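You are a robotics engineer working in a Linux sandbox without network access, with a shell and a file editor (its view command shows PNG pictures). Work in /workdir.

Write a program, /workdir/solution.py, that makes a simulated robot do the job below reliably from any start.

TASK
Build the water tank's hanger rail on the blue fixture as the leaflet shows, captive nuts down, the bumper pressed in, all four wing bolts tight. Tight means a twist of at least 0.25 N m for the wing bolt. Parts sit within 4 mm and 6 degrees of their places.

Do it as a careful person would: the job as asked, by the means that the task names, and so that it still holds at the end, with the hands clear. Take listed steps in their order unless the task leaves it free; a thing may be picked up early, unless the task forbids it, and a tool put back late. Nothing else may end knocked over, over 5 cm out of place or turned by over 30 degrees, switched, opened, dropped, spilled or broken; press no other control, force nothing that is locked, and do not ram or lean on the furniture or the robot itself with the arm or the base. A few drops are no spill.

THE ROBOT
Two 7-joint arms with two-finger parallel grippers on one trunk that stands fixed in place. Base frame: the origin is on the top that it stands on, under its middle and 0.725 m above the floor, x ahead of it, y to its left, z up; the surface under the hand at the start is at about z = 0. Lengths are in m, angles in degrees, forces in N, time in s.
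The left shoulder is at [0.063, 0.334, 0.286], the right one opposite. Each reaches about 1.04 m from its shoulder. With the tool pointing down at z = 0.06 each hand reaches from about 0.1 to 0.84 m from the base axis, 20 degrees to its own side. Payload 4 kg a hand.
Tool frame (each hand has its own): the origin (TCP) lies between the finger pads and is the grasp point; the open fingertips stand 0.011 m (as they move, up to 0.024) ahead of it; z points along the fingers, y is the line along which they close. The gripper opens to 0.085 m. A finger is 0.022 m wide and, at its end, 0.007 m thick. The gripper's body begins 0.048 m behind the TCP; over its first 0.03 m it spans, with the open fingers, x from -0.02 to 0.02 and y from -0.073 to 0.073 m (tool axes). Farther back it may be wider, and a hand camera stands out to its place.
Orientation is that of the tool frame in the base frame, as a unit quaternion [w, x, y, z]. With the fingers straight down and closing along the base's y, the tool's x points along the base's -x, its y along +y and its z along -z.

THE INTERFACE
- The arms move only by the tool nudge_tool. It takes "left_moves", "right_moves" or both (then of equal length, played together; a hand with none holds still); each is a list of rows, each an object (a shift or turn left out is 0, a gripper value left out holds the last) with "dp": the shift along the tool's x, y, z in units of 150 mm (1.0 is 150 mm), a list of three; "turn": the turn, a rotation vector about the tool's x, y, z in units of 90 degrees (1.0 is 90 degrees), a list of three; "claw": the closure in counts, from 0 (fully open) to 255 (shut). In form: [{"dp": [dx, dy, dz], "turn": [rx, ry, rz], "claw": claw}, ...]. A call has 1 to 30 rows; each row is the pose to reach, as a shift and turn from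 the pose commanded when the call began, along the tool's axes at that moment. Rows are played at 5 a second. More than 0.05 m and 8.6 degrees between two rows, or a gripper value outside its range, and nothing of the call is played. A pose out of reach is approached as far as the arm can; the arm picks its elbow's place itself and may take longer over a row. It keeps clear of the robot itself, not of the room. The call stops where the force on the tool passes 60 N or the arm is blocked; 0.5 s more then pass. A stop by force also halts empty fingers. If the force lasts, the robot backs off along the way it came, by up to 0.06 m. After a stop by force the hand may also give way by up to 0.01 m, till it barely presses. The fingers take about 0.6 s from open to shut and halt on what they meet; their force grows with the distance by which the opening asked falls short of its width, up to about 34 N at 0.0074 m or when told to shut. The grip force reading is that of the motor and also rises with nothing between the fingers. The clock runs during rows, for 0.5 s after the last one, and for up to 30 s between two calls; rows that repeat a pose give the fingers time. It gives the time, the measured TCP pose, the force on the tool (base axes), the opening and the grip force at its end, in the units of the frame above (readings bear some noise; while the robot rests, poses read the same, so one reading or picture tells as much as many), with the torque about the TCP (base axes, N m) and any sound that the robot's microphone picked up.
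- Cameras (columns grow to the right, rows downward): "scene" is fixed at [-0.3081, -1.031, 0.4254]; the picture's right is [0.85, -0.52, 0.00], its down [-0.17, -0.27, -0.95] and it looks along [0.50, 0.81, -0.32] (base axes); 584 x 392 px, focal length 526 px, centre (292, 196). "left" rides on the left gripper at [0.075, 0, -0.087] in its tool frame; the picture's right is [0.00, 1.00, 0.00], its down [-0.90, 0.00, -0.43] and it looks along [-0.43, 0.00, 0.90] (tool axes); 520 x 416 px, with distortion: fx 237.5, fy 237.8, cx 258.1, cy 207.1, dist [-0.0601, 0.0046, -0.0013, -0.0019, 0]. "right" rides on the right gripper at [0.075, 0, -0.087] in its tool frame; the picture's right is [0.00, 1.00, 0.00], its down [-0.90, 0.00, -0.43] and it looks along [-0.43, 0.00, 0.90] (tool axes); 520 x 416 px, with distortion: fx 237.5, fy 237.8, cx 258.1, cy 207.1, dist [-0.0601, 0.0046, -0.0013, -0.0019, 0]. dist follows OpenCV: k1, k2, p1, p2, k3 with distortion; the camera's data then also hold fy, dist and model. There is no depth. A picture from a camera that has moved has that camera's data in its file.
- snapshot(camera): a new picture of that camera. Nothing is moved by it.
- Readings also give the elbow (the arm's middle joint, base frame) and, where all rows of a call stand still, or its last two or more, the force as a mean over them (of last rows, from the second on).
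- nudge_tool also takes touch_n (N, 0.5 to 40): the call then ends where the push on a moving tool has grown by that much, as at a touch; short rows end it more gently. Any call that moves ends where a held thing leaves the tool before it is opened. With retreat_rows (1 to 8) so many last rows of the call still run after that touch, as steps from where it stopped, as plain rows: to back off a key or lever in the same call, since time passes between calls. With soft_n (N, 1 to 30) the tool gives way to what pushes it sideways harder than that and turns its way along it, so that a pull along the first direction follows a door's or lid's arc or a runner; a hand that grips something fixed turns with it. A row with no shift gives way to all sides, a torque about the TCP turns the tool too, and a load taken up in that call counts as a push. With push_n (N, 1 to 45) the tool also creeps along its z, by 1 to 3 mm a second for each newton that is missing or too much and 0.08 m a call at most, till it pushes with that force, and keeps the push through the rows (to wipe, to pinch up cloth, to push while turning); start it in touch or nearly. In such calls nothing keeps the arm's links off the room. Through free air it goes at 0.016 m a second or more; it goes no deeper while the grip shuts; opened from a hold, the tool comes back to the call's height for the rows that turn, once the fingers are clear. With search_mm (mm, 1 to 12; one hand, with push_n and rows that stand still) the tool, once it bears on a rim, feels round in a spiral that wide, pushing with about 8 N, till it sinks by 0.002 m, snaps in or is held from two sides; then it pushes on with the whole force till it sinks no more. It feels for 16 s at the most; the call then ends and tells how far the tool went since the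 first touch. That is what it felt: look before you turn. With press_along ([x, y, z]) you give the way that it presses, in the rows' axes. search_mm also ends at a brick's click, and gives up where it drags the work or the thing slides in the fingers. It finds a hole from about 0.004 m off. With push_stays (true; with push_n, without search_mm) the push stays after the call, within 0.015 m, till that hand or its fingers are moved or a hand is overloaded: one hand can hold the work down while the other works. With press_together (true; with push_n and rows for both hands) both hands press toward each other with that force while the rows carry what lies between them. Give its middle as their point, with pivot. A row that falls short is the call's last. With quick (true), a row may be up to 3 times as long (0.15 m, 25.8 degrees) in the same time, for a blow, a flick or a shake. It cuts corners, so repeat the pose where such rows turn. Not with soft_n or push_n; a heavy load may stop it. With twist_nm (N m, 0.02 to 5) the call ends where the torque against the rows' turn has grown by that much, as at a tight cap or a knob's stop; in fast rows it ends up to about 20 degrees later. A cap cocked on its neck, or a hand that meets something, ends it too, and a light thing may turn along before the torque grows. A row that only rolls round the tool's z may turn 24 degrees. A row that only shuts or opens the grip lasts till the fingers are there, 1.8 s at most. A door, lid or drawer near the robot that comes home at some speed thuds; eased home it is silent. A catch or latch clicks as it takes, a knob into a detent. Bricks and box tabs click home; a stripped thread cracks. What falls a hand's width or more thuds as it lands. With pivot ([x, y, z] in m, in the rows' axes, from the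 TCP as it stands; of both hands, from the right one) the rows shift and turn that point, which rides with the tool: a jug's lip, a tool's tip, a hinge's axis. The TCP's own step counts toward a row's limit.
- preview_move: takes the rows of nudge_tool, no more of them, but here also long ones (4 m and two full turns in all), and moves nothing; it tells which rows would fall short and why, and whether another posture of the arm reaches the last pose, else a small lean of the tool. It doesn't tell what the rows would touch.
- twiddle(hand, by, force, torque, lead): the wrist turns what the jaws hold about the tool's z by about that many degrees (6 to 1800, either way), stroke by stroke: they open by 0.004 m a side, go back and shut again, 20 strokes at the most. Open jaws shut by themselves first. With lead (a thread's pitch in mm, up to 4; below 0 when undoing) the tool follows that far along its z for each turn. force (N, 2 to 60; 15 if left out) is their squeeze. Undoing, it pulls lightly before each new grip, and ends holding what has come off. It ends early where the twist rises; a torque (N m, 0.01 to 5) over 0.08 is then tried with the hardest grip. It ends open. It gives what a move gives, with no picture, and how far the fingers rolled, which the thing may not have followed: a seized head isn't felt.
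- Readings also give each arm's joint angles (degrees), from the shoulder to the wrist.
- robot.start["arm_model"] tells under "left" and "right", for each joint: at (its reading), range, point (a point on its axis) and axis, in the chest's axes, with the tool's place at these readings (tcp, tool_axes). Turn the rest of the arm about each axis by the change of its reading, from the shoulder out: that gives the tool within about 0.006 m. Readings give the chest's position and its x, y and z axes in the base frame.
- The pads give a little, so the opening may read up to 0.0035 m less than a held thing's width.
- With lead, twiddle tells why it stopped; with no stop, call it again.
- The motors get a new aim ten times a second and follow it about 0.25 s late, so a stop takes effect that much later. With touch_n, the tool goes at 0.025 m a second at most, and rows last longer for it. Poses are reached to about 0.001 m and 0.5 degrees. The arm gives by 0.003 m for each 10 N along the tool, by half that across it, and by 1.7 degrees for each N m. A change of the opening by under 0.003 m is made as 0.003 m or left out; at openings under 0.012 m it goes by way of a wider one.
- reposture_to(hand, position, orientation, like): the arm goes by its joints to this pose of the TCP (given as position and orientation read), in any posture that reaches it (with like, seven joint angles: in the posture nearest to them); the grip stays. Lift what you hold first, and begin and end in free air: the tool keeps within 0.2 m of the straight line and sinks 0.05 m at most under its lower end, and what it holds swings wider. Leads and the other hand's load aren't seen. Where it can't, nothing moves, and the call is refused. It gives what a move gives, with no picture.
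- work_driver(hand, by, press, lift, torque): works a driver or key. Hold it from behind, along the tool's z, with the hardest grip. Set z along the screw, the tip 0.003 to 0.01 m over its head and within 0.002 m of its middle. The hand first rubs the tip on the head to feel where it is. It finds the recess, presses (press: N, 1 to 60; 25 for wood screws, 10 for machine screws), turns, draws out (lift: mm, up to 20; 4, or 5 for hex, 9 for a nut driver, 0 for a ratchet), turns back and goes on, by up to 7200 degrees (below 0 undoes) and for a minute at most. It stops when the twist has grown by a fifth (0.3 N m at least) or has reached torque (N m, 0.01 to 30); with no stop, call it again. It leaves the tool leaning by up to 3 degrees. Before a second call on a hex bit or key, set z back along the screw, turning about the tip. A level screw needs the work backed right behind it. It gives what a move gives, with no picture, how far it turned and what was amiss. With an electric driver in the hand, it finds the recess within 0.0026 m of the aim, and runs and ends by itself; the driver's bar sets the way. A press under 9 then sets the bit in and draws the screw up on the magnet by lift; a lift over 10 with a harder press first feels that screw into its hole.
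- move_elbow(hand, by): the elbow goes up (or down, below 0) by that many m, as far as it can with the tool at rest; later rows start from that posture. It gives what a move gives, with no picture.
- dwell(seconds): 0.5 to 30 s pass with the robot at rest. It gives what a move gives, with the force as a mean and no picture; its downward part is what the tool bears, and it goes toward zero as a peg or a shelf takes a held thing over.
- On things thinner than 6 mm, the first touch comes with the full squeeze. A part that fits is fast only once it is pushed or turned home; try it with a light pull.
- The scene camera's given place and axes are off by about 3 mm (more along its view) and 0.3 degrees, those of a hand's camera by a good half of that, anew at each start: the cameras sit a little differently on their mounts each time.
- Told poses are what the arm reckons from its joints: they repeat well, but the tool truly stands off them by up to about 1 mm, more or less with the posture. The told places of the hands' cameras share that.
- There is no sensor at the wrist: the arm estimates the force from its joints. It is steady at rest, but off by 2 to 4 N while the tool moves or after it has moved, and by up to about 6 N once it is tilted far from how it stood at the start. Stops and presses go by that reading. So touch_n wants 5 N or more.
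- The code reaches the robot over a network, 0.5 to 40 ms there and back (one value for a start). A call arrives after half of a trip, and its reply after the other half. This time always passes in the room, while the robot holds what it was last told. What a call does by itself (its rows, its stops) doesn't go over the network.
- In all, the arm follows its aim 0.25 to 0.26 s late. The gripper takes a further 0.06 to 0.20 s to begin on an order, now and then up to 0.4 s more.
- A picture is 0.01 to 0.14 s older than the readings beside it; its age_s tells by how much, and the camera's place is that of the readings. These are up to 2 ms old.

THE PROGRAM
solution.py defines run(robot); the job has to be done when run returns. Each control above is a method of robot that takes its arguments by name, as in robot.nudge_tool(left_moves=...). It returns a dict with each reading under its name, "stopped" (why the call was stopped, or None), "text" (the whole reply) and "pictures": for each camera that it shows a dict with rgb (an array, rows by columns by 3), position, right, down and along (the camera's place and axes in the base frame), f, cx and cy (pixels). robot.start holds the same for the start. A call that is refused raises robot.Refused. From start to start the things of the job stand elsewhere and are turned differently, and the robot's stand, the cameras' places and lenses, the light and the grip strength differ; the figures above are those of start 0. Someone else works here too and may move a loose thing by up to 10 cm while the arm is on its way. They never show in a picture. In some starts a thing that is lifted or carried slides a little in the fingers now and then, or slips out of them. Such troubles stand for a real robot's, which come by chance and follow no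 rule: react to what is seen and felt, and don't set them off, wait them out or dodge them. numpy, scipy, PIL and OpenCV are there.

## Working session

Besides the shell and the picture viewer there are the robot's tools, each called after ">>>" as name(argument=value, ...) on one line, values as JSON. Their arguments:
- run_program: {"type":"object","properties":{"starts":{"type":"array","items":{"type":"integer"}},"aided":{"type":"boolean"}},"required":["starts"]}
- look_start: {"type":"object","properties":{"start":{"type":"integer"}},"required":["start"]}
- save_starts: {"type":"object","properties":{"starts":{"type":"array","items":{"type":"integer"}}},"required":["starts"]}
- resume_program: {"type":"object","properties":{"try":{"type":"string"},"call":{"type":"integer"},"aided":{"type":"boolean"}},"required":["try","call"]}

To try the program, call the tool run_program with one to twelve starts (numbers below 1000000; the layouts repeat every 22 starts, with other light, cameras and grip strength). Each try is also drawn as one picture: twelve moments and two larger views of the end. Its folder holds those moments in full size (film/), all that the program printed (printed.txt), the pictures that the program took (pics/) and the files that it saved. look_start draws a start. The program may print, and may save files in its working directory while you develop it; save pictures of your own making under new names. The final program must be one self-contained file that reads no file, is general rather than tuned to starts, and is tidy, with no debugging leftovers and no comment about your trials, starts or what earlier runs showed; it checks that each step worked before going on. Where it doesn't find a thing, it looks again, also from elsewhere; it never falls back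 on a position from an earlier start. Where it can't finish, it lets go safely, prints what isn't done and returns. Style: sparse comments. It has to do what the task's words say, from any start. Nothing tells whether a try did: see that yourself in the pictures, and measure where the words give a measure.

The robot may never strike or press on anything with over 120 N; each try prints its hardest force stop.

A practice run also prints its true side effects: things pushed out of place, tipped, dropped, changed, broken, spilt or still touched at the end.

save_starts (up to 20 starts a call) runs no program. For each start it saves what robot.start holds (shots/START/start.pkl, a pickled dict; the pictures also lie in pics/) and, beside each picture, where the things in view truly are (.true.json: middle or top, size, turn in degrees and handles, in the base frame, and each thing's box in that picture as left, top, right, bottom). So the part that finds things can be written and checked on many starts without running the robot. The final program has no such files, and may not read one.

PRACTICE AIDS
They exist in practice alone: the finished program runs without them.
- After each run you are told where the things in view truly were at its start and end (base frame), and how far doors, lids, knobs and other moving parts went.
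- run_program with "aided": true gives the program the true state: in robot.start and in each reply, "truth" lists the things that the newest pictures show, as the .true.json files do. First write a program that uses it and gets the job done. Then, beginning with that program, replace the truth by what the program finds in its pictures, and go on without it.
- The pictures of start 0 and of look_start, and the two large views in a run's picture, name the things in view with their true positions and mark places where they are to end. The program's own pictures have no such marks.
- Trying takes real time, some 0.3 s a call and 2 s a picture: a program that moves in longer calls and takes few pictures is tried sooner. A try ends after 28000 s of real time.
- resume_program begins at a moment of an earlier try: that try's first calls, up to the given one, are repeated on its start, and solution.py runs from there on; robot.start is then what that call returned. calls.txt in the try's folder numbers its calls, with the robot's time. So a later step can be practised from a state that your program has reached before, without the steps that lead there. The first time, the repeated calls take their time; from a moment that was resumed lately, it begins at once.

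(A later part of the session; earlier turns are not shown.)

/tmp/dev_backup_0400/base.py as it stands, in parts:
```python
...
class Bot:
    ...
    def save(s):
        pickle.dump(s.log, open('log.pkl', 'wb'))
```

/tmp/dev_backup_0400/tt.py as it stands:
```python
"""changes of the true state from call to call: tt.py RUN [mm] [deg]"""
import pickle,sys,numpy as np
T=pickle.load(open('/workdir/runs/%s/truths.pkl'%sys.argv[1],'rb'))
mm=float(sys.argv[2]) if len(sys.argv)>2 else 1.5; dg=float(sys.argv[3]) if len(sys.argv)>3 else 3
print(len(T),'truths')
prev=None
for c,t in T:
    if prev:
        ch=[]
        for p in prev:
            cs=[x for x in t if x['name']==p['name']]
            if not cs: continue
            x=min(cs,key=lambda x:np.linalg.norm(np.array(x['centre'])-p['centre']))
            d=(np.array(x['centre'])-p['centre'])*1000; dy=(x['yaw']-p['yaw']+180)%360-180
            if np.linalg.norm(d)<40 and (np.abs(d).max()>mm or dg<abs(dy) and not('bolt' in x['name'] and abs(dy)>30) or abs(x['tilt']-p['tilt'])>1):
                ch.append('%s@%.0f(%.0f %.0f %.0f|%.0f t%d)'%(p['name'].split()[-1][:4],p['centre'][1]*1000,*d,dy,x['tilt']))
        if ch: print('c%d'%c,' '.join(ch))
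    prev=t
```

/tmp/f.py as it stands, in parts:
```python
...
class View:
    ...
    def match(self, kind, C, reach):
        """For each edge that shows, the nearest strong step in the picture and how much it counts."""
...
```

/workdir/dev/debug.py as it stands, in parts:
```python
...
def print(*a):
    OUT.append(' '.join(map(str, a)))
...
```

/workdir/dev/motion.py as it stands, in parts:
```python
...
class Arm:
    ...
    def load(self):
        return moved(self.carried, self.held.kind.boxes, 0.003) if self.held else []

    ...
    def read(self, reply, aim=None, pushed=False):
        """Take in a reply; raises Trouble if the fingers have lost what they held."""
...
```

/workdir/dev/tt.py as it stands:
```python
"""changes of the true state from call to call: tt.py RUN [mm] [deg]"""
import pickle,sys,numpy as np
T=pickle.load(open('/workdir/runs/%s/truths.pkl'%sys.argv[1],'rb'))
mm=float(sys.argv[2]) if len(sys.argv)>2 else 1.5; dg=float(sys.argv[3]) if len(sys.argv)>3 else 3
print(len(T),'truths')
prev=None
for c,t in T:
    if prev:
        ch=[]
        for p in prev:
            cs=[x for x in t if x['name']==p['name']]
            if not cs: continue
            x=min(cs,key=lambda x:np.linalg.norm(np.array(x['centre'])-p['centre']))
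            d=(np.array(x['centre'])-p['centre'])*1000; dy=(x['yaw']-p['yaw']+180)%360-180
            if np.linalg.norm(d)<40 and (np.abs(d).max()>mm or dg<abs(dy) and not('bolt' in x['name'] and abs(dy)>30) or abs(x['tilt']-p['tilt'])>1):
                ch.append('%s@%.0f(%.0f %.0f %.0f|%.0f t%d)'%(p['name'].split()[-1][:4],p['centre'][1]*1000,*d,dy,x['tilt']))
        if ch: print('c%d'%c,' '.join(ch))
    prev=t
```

```bash
cd /workdir; python3 dev/tt.py 062_start163 2 4 | tail -25 | cut -c1-330; grep -n "wings\|twist \|STOP\|wiggle\|proud" runs/062_start163/out.txt | awk -F: '$1>700' | cut -c1-190 | tail -60
```

```text
c410 bush@350(0 0 -12|3 t0)
c429 bush@80(-2 0 -32|0 t0)
c430 bush@80(1 0 -12|3 t0)
c468 bolt@350(2 0 -16|0 t0)
c469 bolt@350(-2 0 -28|0 t0)
c470 bush@350(2 0 0|-3 t0) bolt@350(2 -1 -4|0 t0)
c519 bolt@349(0 0 0|-24 t0)
c544 bolt@171(1 -1 -16|0 t0)
c545 bolt@170(-1 0 -28|0 t0)
c546 bolt@170(2 -1 -4|0 t0)
c647 bush@80(2 0 0|-2 t1)
c648 bush@80(0 0 0|5 t0)
c691 bolt@260(2 1 -16|0 t0)
c692 bolt@261(-2 -2 -27|0 t0)
c693 bush@260(0 0 0|-5 t0) bolt@259(1 0 -5|0 t0)
c719 plat@259(-1 2 0|0 t0) bolt@259(-1 2 -1|-15 t0)
c745 bush@350(0 0 0|-8 t0)
c975 plat@80(-2 -1 8|0 t6) plat@349(1 0 7|-3 t5) plat@169(-1 0 8|0 t6) plat@260(0 0 8|2 t6) rail@216(-1 -1 8|0 t6) pad@305(0 -1 8|1 t6) brac@125(2 0 7|-1 t6) pad@125(0 -1 8|0 t6) brac@305(2 0 8|1 t6) bush@350(2 -1 8|-6 t5) bush@260(2 0 8|8 t6) bush@170(1 -1 8|0 t6) bush@80(0 0 8|0 t6) bolt@260(3 0 7|17 t6) bolt@169(1 0 7|0 t6) b
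c977 plat@349(0 0 0|5 t5) bolt@348(0 2 0|5 t5)
c980 plat@349(0 -1 0|-4 t3) bolt@349(-1 -1 1|-94 t3)
c988 plat@79(1 1 0|3 t7) plat@348(-2 2 1|5 t7) plat@169(-1 0 0|0 t7) plat@260(0 1 0|0 t7) rail@215(0 0 -1|0 t7) pad@304(0 1 -1|-1 t7) brac@125(0 -1 0|0 t7) pad@124(0 0 -1|0 t7) brac@305(0 0 -1|-1 t7) bush@349(0 1 0|1 t7) bush@260(0 0 0|-2 t7) bush@169(1 1 0|-14 t7) bush@80(1 0 0|-4 t7) bolt@260(1 1 0|10 t7) bolt@169(1 0 0|-5 t7)
c989 plat@80(0 0 -1|0 t9) plat@350(0 0 0|0 t9) plat@169(0 1 0|0 t9) plat@261(0 0 -1|0 t9) rail@215(0 1 0|0 t9) pad@305(0 0 0|0 t9) brac@124(1 0 0|0 t9) pad@124(0 0 0|0 t9) brac@305(1 1 0|0 t9) bush@350(0 0 -1|0 t9) bush@260(0 1 -1|0 t9) bush@170(0 0 -1|0 t9) bush@80(0 0 -1|1 t9) bolt@261(0 0 0|0 t9) bolt@169(0 1 0|0 t9) bolt@350
c995 plat@80(1 0 1|1 t5) plat@350(-1 0 0|-3 t5) plat@170(1 0 0|0 t5) plat@261(1 0 1|1 t5) rail@216(0 0 1|0 t5) pad@305(0 0 1|0 t5) brac@124(-1 0 1|0 t5) pad@124(0 0 1|0 t5) brac@306(-2 0 1|1 t5) bush@350(-1 0 0|0 t5) bush@261(-1 0 1|0 t5) bush@170(-1 0 1|0 t5) bush@80(0 0 1|0 t5) bolt@261(-1 0 0|0 t5) bolt@170(-1 0 0|1 t5) bolt@
c996 plat@80(-1 0 0|-1 t7) plat@350(1 -1 0|0 t7) plat@170(0 0 0|0 t7) plat@261(0 0 0|-1 t7) rail@216(0 0 -1|0 t7) pad@305(1 0 -1|0 t7) brac@124(0 0 -1|0 t7) pad@124(0 0 -1|0 t7) brac@306(1 0 -1|-1 t7) bush@350(1 0 0|0 t7) bush@261(1 0 0|0 t7) bush@170(1 0 0|0 t7) bush@80(0 0 0|-1 t7) bolt@261(1 0 0|0 t7) bolt@170(1 0 0|-1 t7) bo
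c999 plat@80(1 0 0|0 t7) plat@349(1 0 0|0 t7) plat@170(0 0 0|0 t7) plat@261(0 0 0|0 t7) rail@216(0 0 -1|0 t7) pad@305(0 0 -1|0 t7) brac@124(1 0 -1|0 t7) pad@124(0 0 -1|0 t7) brac@306(1 0 -1|0 t7) bush@350(1 0 0|0 t7) bush@261(1 0 0|0 t7) bush@170(1 0 0|0 t7) bush@80(0 0 0|0 t7) bolt@261(1 0 0|0 t7) bolt@170(1 0 0|-1 t7) bolt@349
723:* [c703 p126] wings (210.4 258.8 75.8|89.8 t0.4) 0.7304 6
745:* [c725 p128] wings (209.8 260.2 75.3|96.1 t0.7) 0.7594 6
800:  c780 t1769 nudge r {'twist_nm': 0.35} p[209.4, 258.1, 110.4] f[3.0, -1.0, 1.0] m[0.14, 0.31, 0.73] w11.0 g35 STOP stopped in row 9 (right hand): the torque grew by the amount asked 
801:  c781 t1770 nudge r  p[209.1, 258.1, 110.2] f[2.0, -2.0, 3.0] m[0.34, 0.2, 0.03] w14.4 g0 STOP stopped in row 2 (right hand): the held thing left the tool 
802:* [c781 p128] twist 0.0300 0.0144 (209.1 258.1 110.2|47.6 t179.9) (209.3 258.2 69.0|75.5 t0.0)
804:  c783 t1771 nudge r {'twist_nm': 0.35} p[209.2, 257.9, 109.9] f[2.0, -0.0, 2.0] m[0.24, 0.12, 0.49] w16.3 g8 STOP stopped in row 3 (right hand): the torque grew by the amount asked 
806:* [c784 p128] twist 0.7900 0.0175 (209.2 257.9 109.9|35.4 t179.9) (209.3 258.2 68.9|61.7 t0.0)
817:* [c795 p130] wings (210.3 169.1 75.0|8.4 t0.7) 0.6467 6
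872:  c850 t1900 nudge r {'twist_nm': 0.35} p[209.3, 170.7, 110.4] f[2.0, -1.0, 1.0] m[0.27, 0.15, 0.37] w12.9 g7 STOP stopped in row 16 (right hand): the torque grew by the amount asked 
873:  c851 t1901 nudge r  p[209.3, 170.6, 110.1] f[3.0, -0.0, 2.0] m[0.1, 0.4, 0.15] w14.8 g3 STOP stopped in row 3 (right hand): the held thing left the tool 
874:* [c851 p130] twist 0.1500 0.0148 (209.3 170.6 110.1|84.1 t179.6) (209.7 169.9 69.0|111.2 t0.0)
876:* [c852 p130] twist 0.5500 0.0167 (209.3 170.7 110.1|80.0 t179.7) (209.7 169.9 69.0|111.2 t0.0)
887:* [c863 p132] wings (210.4 80.4 77.1|-6.6 t0.2) 0.7000 6
943:  c919 t2028 nudge r {'twist_nm': 0.35} p[209.8, 80.2, 110.3] f[1.0, -1.0, -1.0] m[0.2, 0.37, 0.24] w14.4 g2 STOP stopped in row 5 (right hand): the torque grew by the amount asked 
945:* [c920 p132] twist 0.2500 0.0152 (209.8 80.1 110.2|148.0 t179.5) (210.1 81.6 69.0|174.6 t0.0)
947:* [c921 p132] twist 0.3200 0.0133 (209.7 80.2 110.2|142.9 t179.5) (210.1 81.6 69.0|174.6 t0.0)
949:* [c922 p132] twist 0.3500 0.0137 (209.7 80.2 110.2|138.1 t179.5) (210.1 81.6 69.0|174.6 t0.0)
950:  c923 t2033 nudge r  p[209.6, 80.2, 110.1] f[1.0, -1.0, 0.0] m[0.21, 0.06, 0.17] w14.4 g0 STOP stopped in row 3 (right hand): the held thing left the tool 
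951:* [c923 p132] twist 0.1700 0.0144 (209.6 80.2 110.1|133.0 t179.5) (210.1 81.6 69.0|174.6 t0.0)
953:* [c924 p132] twist 0.5700 0.0163 (209.6 80.2 110.0|128.6 t179.6) (210.1 81.6 69.0|174.6 t0.0)
964:* [c935 p134] wings (209.9 349.0 73.5|-55.2 t0.1) 0.7327 6
1009:  c980 t2153 nudge r {'twist_nm': 0.35} p[211.7, 348.0, 111.4] f[2.0, -0.0, 1.0] m[0.23, 0.08, 0.08] w14.4 g1 STOP stopped in row 7 (right hand): the torque grew by the amount asked 
1011:* [c981 p134] twist 0.0900 0.0148 (211.9 348.0 111.4|8.8 t179.9) (208.7 349.1 70.0|35.7 t0.0)
1018:  c988 t2171 nudge r {'twist_nm': 0.35} p[209.2, 358.7, 113.9] f[4.0, 4.0, -1.0] m[0.66, 0.43, 0.72] w11.8 g36 STOP stopped in row 29 (right hand): the torque grew by the amount asked 
1019:  c989 t2172 nudge r  p[210.8, 356.8, 114.3] f[1.0, 0.0, 0.0] m[0.28, -0.3, 0.06] w14.4 g1 STOP stopped in row 2 (right hand): the held thing left the tool 
1020:* [c989 p134] twist 0.0600 0.0144 (210.8 356.8 114.3|-77.2 t178.5) (208.7 349.1 68.9|-49.2 t0.0)
1027:  c996 t2183 nudge r {'twist_nm': 0.35} p[210.1, 349.1, 110.4] f[1.0, -0.0, 0.0] m[0.21, 0.09, 0.03] w23.2 g0 STOP stopped in row 4 (right hand): the torque grew by the amount asked 
1029:* [c997 p134] twist 0.1800 0.0152 (212.3 349.9 111.8|100.4 t179.8) (208.7 349.1 68.9|127.3 t0.0)
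1031:* [c998 p134] twist 0.4500 0.0156 (211.4 350.6 112.1|96.0 t179.8) (208.7 349.1 68.9|127.3 t0.0)
1032:  c999 t2188 nudge r  p[213.2, 349.8, 111.2] f[5.0, 1.0, -2.0] m[0.03, 0.34, 0.21] w14.8 g2 STOP stopped in row 3 (right hand): the held thing left the tool 
1033:* [c999 p134] twist 0.2100 0.0148 (213.2 349.8 111.2|90.1 t179.7) (208.7 349.1 68.9|127.3 t0.0)
1035:* [c1000 p134] twist 0.6600 0.0163 (212.7 350.0 111.6|86.1 t179.7) (208.7 349.1 68.9|127.3 t0.0)
1043:  c1007 t2201 nudge r {'touch_n': 8} p[209.8, 214.2, 96.0] f[2.0, -3.0, 2.0] m[0.27, 0.3, 0.2] w0.0 g29 STOP stopped in row 8 (right hand): the force on the tool changed by as much as w
1045:* [c1008 p134] proud 0.0070
1055:* [c1018 p136] wings (210.2 82.2 64.4|-125.0 t0.2) 0.5212 12
1058:  c1021 t2219 nudge r {'touch_n': 10} p[210.1, 82.0, 123.9] f[1.0, -2.0, 4.0] m[0.27, 0.21, 0.15] w20.1 g0 STOP stopped in row 6 (right hand): the force on the tool changed by as much a
1070:* [c1031 p138] wings (209.6 82.2 61.6|157.8 t0.4) 0.5039 12
1086:* [c1045 p140] wings (208.4 79.6 60.2|-167.0 t0.2) 0.5385 12
1101:* [c1058 p142] wings (209.8 82.3 61.2|-22.8 t0.1) 0.5182 12
```

```bash
cd /workdir; sed -n 995,1060p runs/062_start163/out.txt | cut -c1-175; python3 - <<'E'
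import pickle
T=pickle.load(open('/workdir/runs/062_start163/truths.pkl','rb'))
for c,t in T:
    if c in (974,975,976,1000,1006,1007,1008,1009,1063):
        print(c,[(x['name'].split()[-1][:4],[round(v*1000) for v in x['centre']],x['yaw'],x['tilt']) for x in t if 'plate' in x['name'] or 'rail' in x['name']])
E
```

```text
  c966 t2119 nudge r  p[208.3, 349.1, 114.5] f[3.0, -2.0, -1.0] m[0.35, 0.36, -0.02] w48.3 g0  
  c967 t2123 nudge r  p[209.0, 349.2, 114.7] f[2.0, -1.0, 1.0] m[0.4, 0.03, 0.03] w48.3 g0  
  c968 t2124 nudge r  p[208.9, 349.0, 113.6] f[2.0, -1.0, 1.0] m[0.38, 0.06, 0.07] w48.3 g0  
  c969 t2126 nudge r  p[208.9, 349.0, 113.6] f[2.0, -1.0, 1.0] m[0.39, 0.04, 0.07] w14.4 g0  
  c970 t2130 nudge r {'twist_nm': 0.35} p[208.7, 350.0, 113.6] f[5.0, -2.0, 1.0] m[0.33, 0.48, -0.04] w14.8 g1  
  c971 t2131 nudge r  p[208.0, 349.2, 113.9] f[4.0, -1.0, 1.0] m[0.29, 0.53, 0.0] w48.3 g0  
  c972 t2135 nudge r  p[208.9, 349.7, 113.5] f[1.0, -1.0, -1.0] m[0.1, 0.12, -0.08] w48.3 g0  
  c973 t2136 nudge r  p[208.8, 349.9, 113.3] f[1.0, -1.0, -1.0] m[0.12, 0.16, -0.04] w48.3 g0  
  c974 t2137 nudge r  p[208.8, 349.5, 112.8] f[1.0, -2.0, -0.0] m[0.15, 0.17, -0.01] w13.7 g0  
  c975 t2142 nudge r {'twist_nm': 0.35} p[210.9, 351.7, 114.4] f[5.0, 6.0, -0.0] m[0.37, 0.04, 0.12] w14.4 g3  
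  c976 t2143 nudge r  p[211.0, 351.9, 114.1] f[2.0, -0.0, 0.0] m[0.19, 0.13, -0.02] w47.9 g0  
  c977 t2148 nudge r  p[208.8, 349.1, 113.0] f[4.0, -2.0, 2.0] m[0.41, 0.56, 0.02] w47.9 g0  
  c978 t2148 nudge r  p[208.6, 349.3, 112.2] f[5.0, -1.0, 1.0] m[0.28, 0.77, -0.02] w47.9 g0  
  c979 t2150 nudge r  p[209.5, 349.7, 114.0] f[6.0, -0.0, 3.0] m[0.3, 0.8, -0.14] w14.1 g0  
  c980 t2153 nudge r {'twist_nm': 0.35} p[211.7, 348.0, 111.4] f[2.0, -0.0, 1.0] m[0.23, 0.08, 0.08] w14.4 g1 STOP stopped in row 7 (right hand): the torque grew by the amount
  c981 t2154 nudge r  p[211.9, 348.0, 111.4] f[3.0, -3.0, 1.0] m[0.27, 0.14, 0.09] w14.8 g2  
* [c981 p134] twist 0.0900 0.0148 (211.9 348.0 111.4|8.8 t179.9) (208.7 349.1 70.0|35.7 t0.0)
  c982 t2155 nudge r  p[212.0, 348.0, 111.4] f[3.0, -3.0, 1.0] m[0.28, 0.16, 0.09] w14.8 g2  
  c983 t2158 nudge r {'twist_nm': 0.35} p[212.5, 349.3, 111.6] f[6.0, 0.0, 0.0] m[0.3, 0.62, 0.04] w14.4 g2  
  c984 t2159 nudge r  p[211.1, 348.2, 111.8] f[4.0, -1.0, 0.0] m[0.24, 0.69, -0.12] w48.3 g0  
  c985 t2163 nudge r  p[211.5, 348.0, 111.5] f[3.0, -2.0, 0.0] m[0.18, 0.15, 0.17] w48.3 g0  
  c986 t2164 nudge r  p[208.3, 349.7, 111.7] f[3.0, -2.0, -1.0] m[0.37, 0.22, 0.07] w48.3 g0  
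  c987 t2165 nudge r  p[209.0, 349.6, 113.9] f[4.0, -1.0, 2.0] m[0.17, 0.24, 0.09] w14.8 g1  
  c988 t2171 nudge r {'twist_nm': 0.35} p[209.2, 358.7, 113.9] f[4.0, 4.0, -1.0] m[0.66, 0.43, 0.72] w11.8 g36 STOP stopped in row 29 (right hand): the torque grew by the amou
  c989 t2172 nudge r  p[210.8, 356.8, 114.3] f[1.0, 0.0, 0.0] m[0.28, -0.3, 0.06] w14.4 g1 STOP stopped in row 2 (right hand): the held thing left the tool 
* [c989 p134] twist 0.0600 0.0144 (210.8 356.8 114.3|-77.2 t178.5) (208.7 349.1 68.9|-49.2 t0.0)
  c990 t2173 nudge r  p[210.8, 356.8, 114.3] f[-1.0, -2.0, -0.0] m[0.3, -0.18, 0.02] w47.9 g0  
  c991 t2178 nudge r  p[211.1, 356.5, 113.9] f[2.0, -1.0, 0.0] m[0.18, 0.19, -0.02] w47.9 g0  
  c992 t2178 nudge r  p[209.7, 350.1, 111.6] f[5.0, 2.0, 1.0] m[0.28, 0.53, -0.05] w48.3 g2  
  c993 t2179 nudge r  p[209.6, 349.3, 111.6] f[6.0, 2.0, 2.0] m[0.31, 0.44, -0.1] w48.6 g3  
  c994 t2180 nudge r  p[209.2, 349.4, 111.2] f[7.0, 2.0, 2.0] m[0.4, 0.41, 0.02] w48.6 g3  
  c995 t2181 nudge r  p[211.0, 348.4, 111.5] f[8.0, 1.0, 2.0] m[0.19, 0.36, -0.1] w14.8 g3  
  c996 t2183 nudge r {'twist_nm': 0.35} p[210.1, 349.1, 110.4] f[1.0, -0.0, 0.0] m[0.21, 0.09, 0.03] w23.2 g0 STOP stopped in row 4 (right hand): the torque grew by the amount
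  c997 t2185 nudge r  p[212.3, 349.9, 111.8] f[4.0, 0.0, 0.0] m[0.09, -0.01, 0.18] w15.2 g2  
* [c997 p134] twist 0.1800 0.0152 (212.3 349.9 111.8|100.4 t179.8) (208.7 349.1 68.9|127.3 t0.0)
  c998 t2186 nudge r  p[211.4, 350.6, 112.1] f[4.0, 2.0, 2.0] m[0.08, 0.16, 0.45] w15.6 g17  
* [c998 p134] twist 0.4500 0.0156 (211.4 350.6 112.1|96.0 t179.8) (208.7 349.1 68.9|127.3 t0.0)
  c999 t2188 nudge r  p[213.2, 349.8, 111.2] f[5.0, 1.0, -2.0] m[0.03, 0.34, 0.21] w14.8 g2 STOP stopped in row 3 (right hand): the held thing left the tool 
* [c999 p134] twist 0.2100 0.0148 (213.2 349.8 111.2|90.1 t179.7) (208.7 349.1 68.9|127.3 t0.0)
  c1000 t2189 nudge r  p[212.7, 350.0, 111.6] f[5.0, -0.0, -1.0] m[0.26, 0.42, 0.66] w16.3 g18  
* [c1000 p134] twist 0.6600 0.0163 (212.7 350.0 111.6|86.1 t179.7) (208.7 349.1 68.9|127.3 t0.0)
  c1001 t2190 nudge r  p[212.4, 349.8, 110.9] f[3.0, -2.0, -2.0] m[0.41, 0.09, 0.21] w26.2 g0  
  c1002 t2191 nudge r  p[212.7, 349.8, 142.6] f[3.0, -2.0, -1.0] m[0.47, 0.28, 0.04] w26.2 g0  
* checkpoint 1002
  c1003 t2193 nudge r  p[212.6, 349.8, 142.7] f[3.0, -2.0, -2.0] m[0.48, 0.28, 0.03] w0.0 g30  
  c1004 t2195 repos r  p[345.2, 296.2, 375.5] f[2.0, -2.0, 0.0] m[0.41, 0.32, -0.16] w0.0 g30  
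  c1005 t2198 repos r  p[209.6, 214.6, 180.4] f[2.0, -1.0, 0.0] m[0.35, 0.29, -0.1] w0.0 g30  
  c1006 t2199 nudge r  p[210.3, 214.6, 104.4] f[2.0, -2.0, 1.0] m[0.36, 0.24, 0.03] w0.0 g30  
  c1007 t2201 nudge r {'touch_n': 8} p[209.8, 214.2, 96.0] f[2.0, -3.0, 2.0] m[0.27, 0.3, 0.2] w0.0 g29 STOP stopped in row 8 (right hand): the force on the tool changed by as
  c1008 t2204 nudge r {'push_n': 20} p[209.9, 214.3, 95.6] f[1.0, -10.0, 19.0] m[0.15, 0.41, 0.23] w0.0 g27  
* [c1008 p134] proud 0.0070
  c1009 t2205 nudge r  p[209.6, 214.6, 129.1] f[1.0, -1.0, -1.0] m[0.28, -0.06, 0.08] w0.0 g30  
* checkpoint 1009
  c1010 t2206 nudge r  p[209.6, 214.6, 129.2] f[1.0, -1.0, -1.0] m[0.29, -0.07, 0.08] w20.1 g0  
  c1011 t2207 nudge r  p[209.1, 214.8, 141.8] f[1.0, -2.0, -2.0] m[0.36, 0.12, 0.12] w20.1 g0  
  c1012 t2209 repos r  p[210.5, 81.5, 149.5] f[2.0, 2.0, 1.0] m[-0.17, 0.38, -0.06] w20.1 g0  
  c1013 t2210 nudge r  p[210.6, 81.7, 149.3] f[2.0, 2.0, 1.0] m[-0.21, 0.31, -0.05] w20.1 g0  
  c1014 t2212 nudge r  p[210.1, 81.2, 139.6] f[1.0, -1.0, 2.0] m[0.34, 0.11, 0.08] w20.1 g0  
  c1016 t2213 nudge r  p[210.4, 81.9, 139.9] f[2.0, -2.0, -0.0] m[0.41, 0.13, -0.02] w20.1 g0  
  c1017 t2214 nudge r  p[210.3, 81.9, 139.9] f[2.0, -2.0, -0.0] m[0.41, 0.14, -0.03] w20.1 g0  
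* [c1018 p136] wings (210.2 82.2 64.4|-125.0 t0.2) 0.5212 12
  c1019 t2217 nudge r  p[210.6, 82.0, 140.0] f[3.0, -2.0, 2.0] m[0.38, 0.4, 0.06] w20.1 g0  
  c1020 t2218 nudge r  p[210.7, 82.0, 139.9] f[3.0, -2.0, 2.0] m[0.35, 0.4, 0.05] w20.1 g0  
  c1021 t2219 nudge r {'touch_n': 10} p[210.1, 82.0, 123.9] f[1.0, -2.0, 4.0] m[0.27, 0.21, 0.15] w20.1 g0 STOP stopped in row 6 (right hand): the force on the tool changed by
  c1022 t2220 nudge r  p[210.1, 81.9, 123.8] f[2.0, -1.0, 2.0] m[0.28, 0.22, 0.16] w30.0 g0  
  c1023 t2222 nudge r  p[209.9, 81.3, 141.3] f[1.0, -0.0, 0.0] m[0.02, 0.23, 0.06] w30.0 g0  
974 [('plat', [211, 80, 37], 87.0, 0), ('plat', [209, 349, 37], -90.0, 0), ('plat', [210, 169, 37], 89.0, 0), ('plat', [209, 260, 37], 88.0, 0), ('rail', [210, 216, 40], -90.0, 0)]
975 [('plat', [209, 79, 45], 87.0, 6), ('plat', [210, 349, 44], -93.0, 5), ('plat', [209, 169, 45], 89.0, 6), ('plat', [209, 260, 45], 90.0, 6), ('rail', [209, 215, 48], -90.0, 6)]
976 [('plat', [209, 79, 45], 87.0, 6), ('plat', [210, 349, 44], -93.0, 5), ('plat', [209, 169, 45], 89.0, 6), ('plat', [209, 260, 45], 90.0, 6), ('rail', [209, 215, 48], -90.0, 6)]
1000 [('plat', [210, 80, 45], 90.0, 6), ('plat', [208, 349, 45], -91.0, 6), ('plat', [209, 170, 45], 89.0, 6), ('plat', [210, 261, 45], 90.0, 6), ('rail', [209, 216, 48], -90.0, 6)]
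1006 [('plat', [210, 80, 45], 90.0, 7), ('plat', [208, 349, 45], -91.0, 7), ('plat', [209, 170, 45], 89.0, 7), ('plat', [210, 261, 45], 90.0, 7), ('rail', [209, 216, 47], -90.0, 7)]
1007 [('plat', [210, 80, 45], 90.0, 7), ('plat', [208, 349, 45], -91.0, 7), ('plat', [209, 170, 45], 89.0, 7), ('plat', [210, 261, 44], 90.0, 7), ('rail', [209, 216, 47], -90.0, 7)]
1008 [('plat', [210, 80, 44], 90.0, 7), ('plat', [208, 350, 45], -91.0, 7), ('plat', [209, 170, 45], 89.0, 7), ('plat', [210, 261, 44], 90.0, 7), ('rail', [209, 216, 47], -90.0, 7)]
1009 [('plat', [210, 80, 44], 90.0, 7), ('plat', [208, 350, 45], -91.0, 7), ('plat', [209, 170, 45], 89.0, 7), ('plat', [210, 261, 44], 90.0, 7), ('rail', [209, 216, 47], -90.0, 7)]
1063 [('plat', [210, 80, 44], 90.0, 7), ('plat', [208, 350, 45], -91.0, 7), ('plat', [209, 170, 45], 89.0, 7), ('plat', [210, 261, 44], 91.0, 7), ('rail', [209, 216, 47], -90.0, 7)]
```

```bash
cd /workdir; cat dev/jolt.py dev/pops.py; ls start0/pics; python3 - <<'E'
from PIL import Image
import glob
f=sorted(glob.glob('/workdir/runs/062_start163/pics/*.png'),key=lambda p:int(p.split('/')[-1].split('_')[0]))[-8:]
print(f)
o=Image.new('RGB',(1560,832))
for k,p in enumerate(f[:6]): o.paste(Image.open(p).convert('RGB'),(520*(k%3),416*(k//3)))
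o.save('/tmp/a.png')
E
```

```text
import pickle,sys,glob,re,numpy as np
for f in sorted(sum([glob.glob('/workdir/runs/%s*/log.pkl'%p) for p in sys.argv[1:]],[])):
    try: L=pickle.load(open(f,'rb'))
    except Exception as e: continue
    out=open(f.replace('log.pkl','out.txt')).read().split('\n')
    plans=[(int(re.search(r'\[c(\d+)',o).group(1)),o.split('] ')[1][:34]+o[o.find(' to '):][:22]) for o in out if '] plan ' in o]
    prev=None
    for i,l in enumerate(L):
        T=l['truth']
        if not T: continue
        on=[x for x in T if abs(x['centre'][0]-.21)<.02 and .033<x['centre'][2]<.08 and min(abs(x['centre'][1]-.215),abs(x['centre'][1]+.185))<.15 and 'board' not in x['name'] and not ('bolt' in x['name'] and x['centre'][2]<.05)]
        if prev:
            ch=[]
            for p in prev:
                c=[x for x in T if x['name']==p['name']]
                if not c: continue
                x=min(c,key=lambda x:np.linalg.norm(np.array(x['centre'])-p['centre']))
                d=np.linalg.norm(np.array(x['centre'])-p['centre'])*1000; dy=abs((x['yaw']-p['yaw']+90)%180-90)
                if d<30 and (d>1.5 or dy>3): ch.append('%s %.0f/%.0f'%(p['name'].split()[-1],d,dy))
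                elif d>30 and any(x['centre'][2]<.03 and x['tilt']>20 for x in c): ch.append(p['name'].split()[-1]+' GONE')
            if ch and l['call']<max(p[0] for p in plans)+30:
                print(f.split('/')[3],'p%d c%d'%(i,l['call']),[p for p in plans if p[0]<l['call']][-1][1],'|',ch)
        prev=on
"""parts on the fixture that leave their seats, and loose parts that move"""
import pickle,sys
Z={'plate':37,'rail':40,'bumper':54,'pad':53,'bracket':74,'bush':61,'bolt':73}
for run in sys.argv[1:]:
    L=pickle.load(open(f'/workdir/runs/{run}/log.pkl','rb')); last={}; out=[]
    for i,l in enumerate(L):
        for t in l['truth'] or []:
            c=t['centre']; n=t['name'].split()[-1]
            if n in Z and abs(c[0]-0.21)<0.015 and c[2]*1000<Z[n]+25 and c[2]>0.03 and abs(abs(c[1])-0.2)<0.16 and not (n=='bolt' and c[2]<0.05):
                k=(n,round((c[1]-(0.215 if c[1]>0.01 else -0.185))/0.045))
                bad=(c[2]*1000-Z[n]>1.5 or t['tilt']>(5 if n=='bolt' else 2))
                if bad!=last.get(k,False): out.append('p%d c%d %s %s'%(i,l['call'],k,(round(c[0]*1000),round(c[1]*1000),round(c[2]*1000),t['tilt']) if bad else 'ok'))
                last[k]=bad
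    print(run,'; '.join(out))
000_left.json
000_left.png
000_right.json
000_right.png
000_scene.json
000_scene.png
['/workdir/runs/062_start163/pics/1072_right.png', '/workdir/runs/062_start163/pics/1075_right.png', '/workdir/runs/062_start163/pics/1085_right.png', '/workdir/runs/062_start163/pics/1088_right.png', '/workdir/runs/062_start163/pics/1099_right.png', '/workdir/runs/062_start163/pics/1102_right.png', '/workdir/runs/062_start163/pics/1112_right.png', '/workdir/runs/062_start163/pics/1115_right.png']
```

View /workdir/runs/062_start163/film.png

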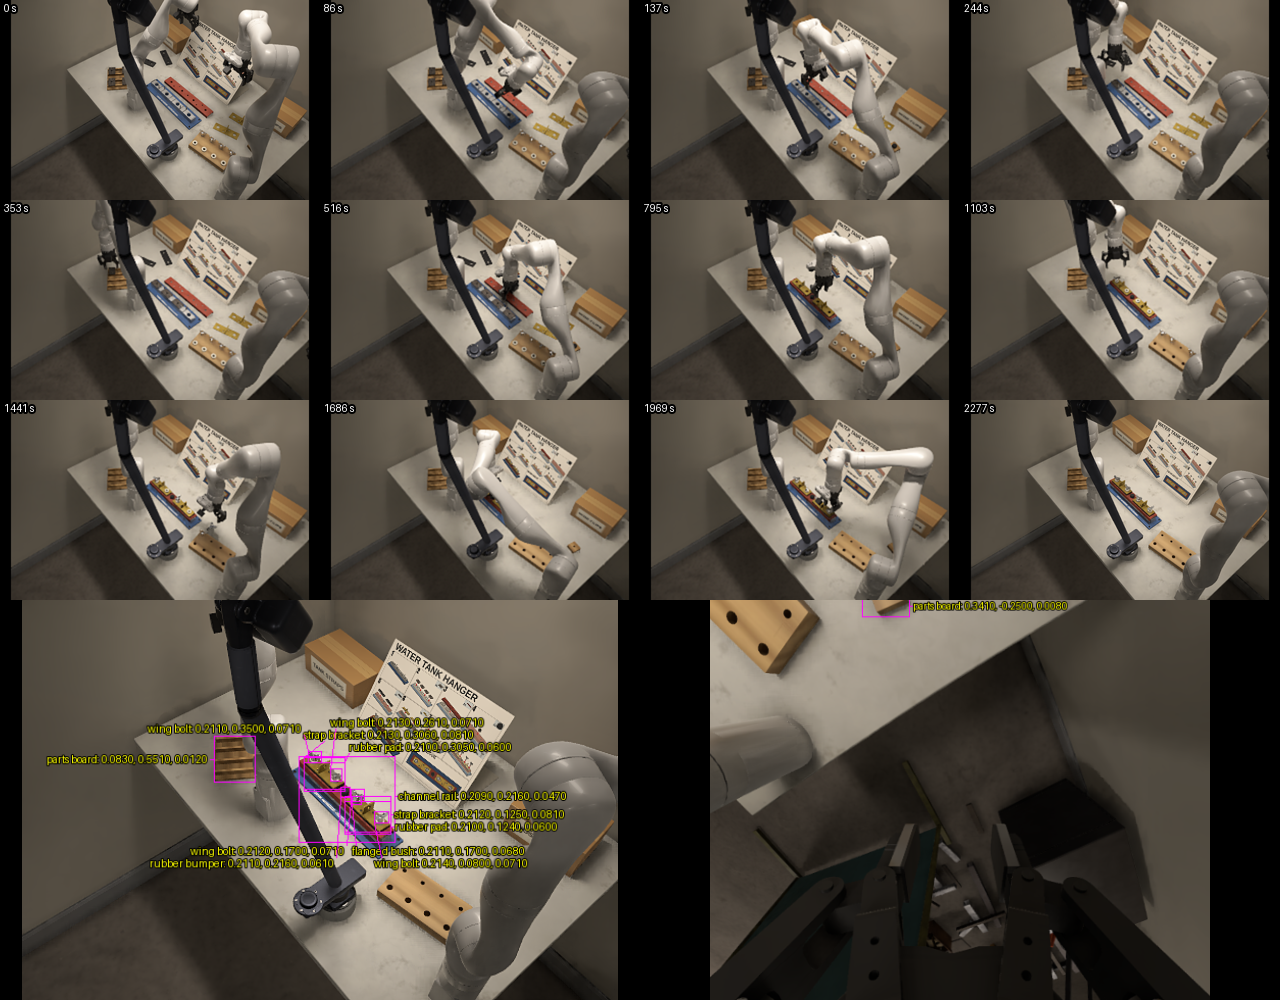

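```bash
cd /workdir; cat > dev/js.py <<'E'
import pickle,sys,glob,re,numpy as np
rows=[]
for d in sorted(sum([glob.glob('/workdir/runs/%s*'%p) for p in sys.argv[1:]],[])):
    try: T=dict(pickle.load(open(d+'/truths.pkl','rb')))
    except Exception: continue
    out=open(d+'/out.txt').read().split('\n'); tp=None; prev=None
    for o in out:
        m=re.match(r'  c(\d+) t(\d+) (\w+) (\w) (.*?) p(\[.*?\]) f(\[.*?\]) m(\[.*?\]) w([\d.]+) g(\S+)',o)
        if not m: continue
        c=int(m[1]); p=np.array(eval(m[6]))
        if 'twist_nm' in m[5] and c in T and c-1 in T:
            a,b=T[c-1],T[c]
            bolts=[x for x in a if 'bolt' in x['name'] and np.linalg.norm(np.array(x['centre'][:2])*1000-p[:2])<15]
            if bolts:
                bo=bolts[0]; dm=0; who=''
                for x in a:
                    if np.abs(x['centre'][0]-.21)<.01 and .03<x['centre'][2]<.09 and x is not bo:
                        cs=[y for y in b if y['name']==x['name']]
                        if not cs: continue
                        y=min(cs,key=lambda y:np.linalg.norm(np.array(y['centre'])-x['centre'])); dd=np.linalg.norm(np.array(y['centre'])-x['centre'])*1000
                        if dm<dd<30: dm=dd; who=x['name'].split()[-1]
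                off=np.array(bo['centre'])*1000-prev[0]
                rows.append((d.split('/')[-1],c,m[4],int(m[2])-prev[1],bo['centre'][2]*1000,bo['yaw'],off,np.linalg.norm(p-prev[0]),dm,who,'STOP' in o,prev[2]))
        prev=(p,int(m[2]),float(m[9]))
print(len(rows),'strokes')
J=[r for r in rows if r[8]>2.3 or r[7]>2.8]
for r in J: print(r[0],'c%d'%r[1],r[2],'dt%d z%.0f yaw%.0f'%r[3:6],np.round(r[6],1),'hand%.1f part%.1f'%r[7:9],r[9],'STOP'*r[10],r[11])
import collections
for name,f in (('z',lambda r:round(r[4])),('off',lambda r:round(np.linalg.norm(r[6][:2])*2)/2),('dz',lambda r:round(r[6][2])),('arm',lambda r:r[2]),('dt',lambda r:r[3]),('w',lambda r:round(r[11]))):
    A=collections.Counter(map(f,rows)); B=collections.Counter(map(f,J)); print(name,' '.join('%s:%d/%d'%(k,B[k],A[k]) for k in sorted(A)))
E
python3 dev/js.py 052 054 059 062
```

```text
836 strokes
052_start133 c756 r dt3 z65 yaw-179 [ -1.3   0.4 -46.2] hand0.5 part3.3 bush  13.6
052_start133 c761 r dt2 z64 yaw-12 [  0.4   0.9 -46.4] hand1.6 part3.2 bush STOP 13.6
062_start163 c975 r dt5 z66 yaw-53 [  0.2  -0.5 -46.8] hand3.4 part8.3 bush  13.7
062_start163 c980 r dt3 z71 yaw128 [  2.5  -0.7 -43. ] hand3.8 part1.0 plate STOP 14.1
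062_start163 c988 r dt6 z71 yaw-54 [  3.   -1.6 -42.9] hand9.1 part3.0 plate STOP 14.8
062_start213 c508 l dt4 z72 yaw95 [ -0.2  -0.7 -46.4] hand0.6 part4.1 bush  13.9
062_start213 c590 l dt3 z73 yaw42 [  0.1  -0.2 -46.5] hand1.1 part5.1 bush  14.3
z 64:1/84 65:1/72 66:1/82 67:0/74 68:0/73 69:0/84 70:0/74 71:2/110 72:1/95 73:1/88
off 0.0:1/74 0.5:2/309 1.0:1/254 1.5:1/134 2.0:0/41 2.5:1/17 3.0:0/5 3.5:1/2
dz -49:0/1 -48:0/40 -47:1/462 -46:4/329 -43:2/2 -40:0/1 -39:0/1
arm l:2/406 r:5/430
dt 0:0/1 1:0/74 2:1/70 3:3/211 4:1/341 5:1/90 6:1/37 7:0/11 8:0/1
w 13:0/1 14:6/817 15:1/15 16:0/3
```

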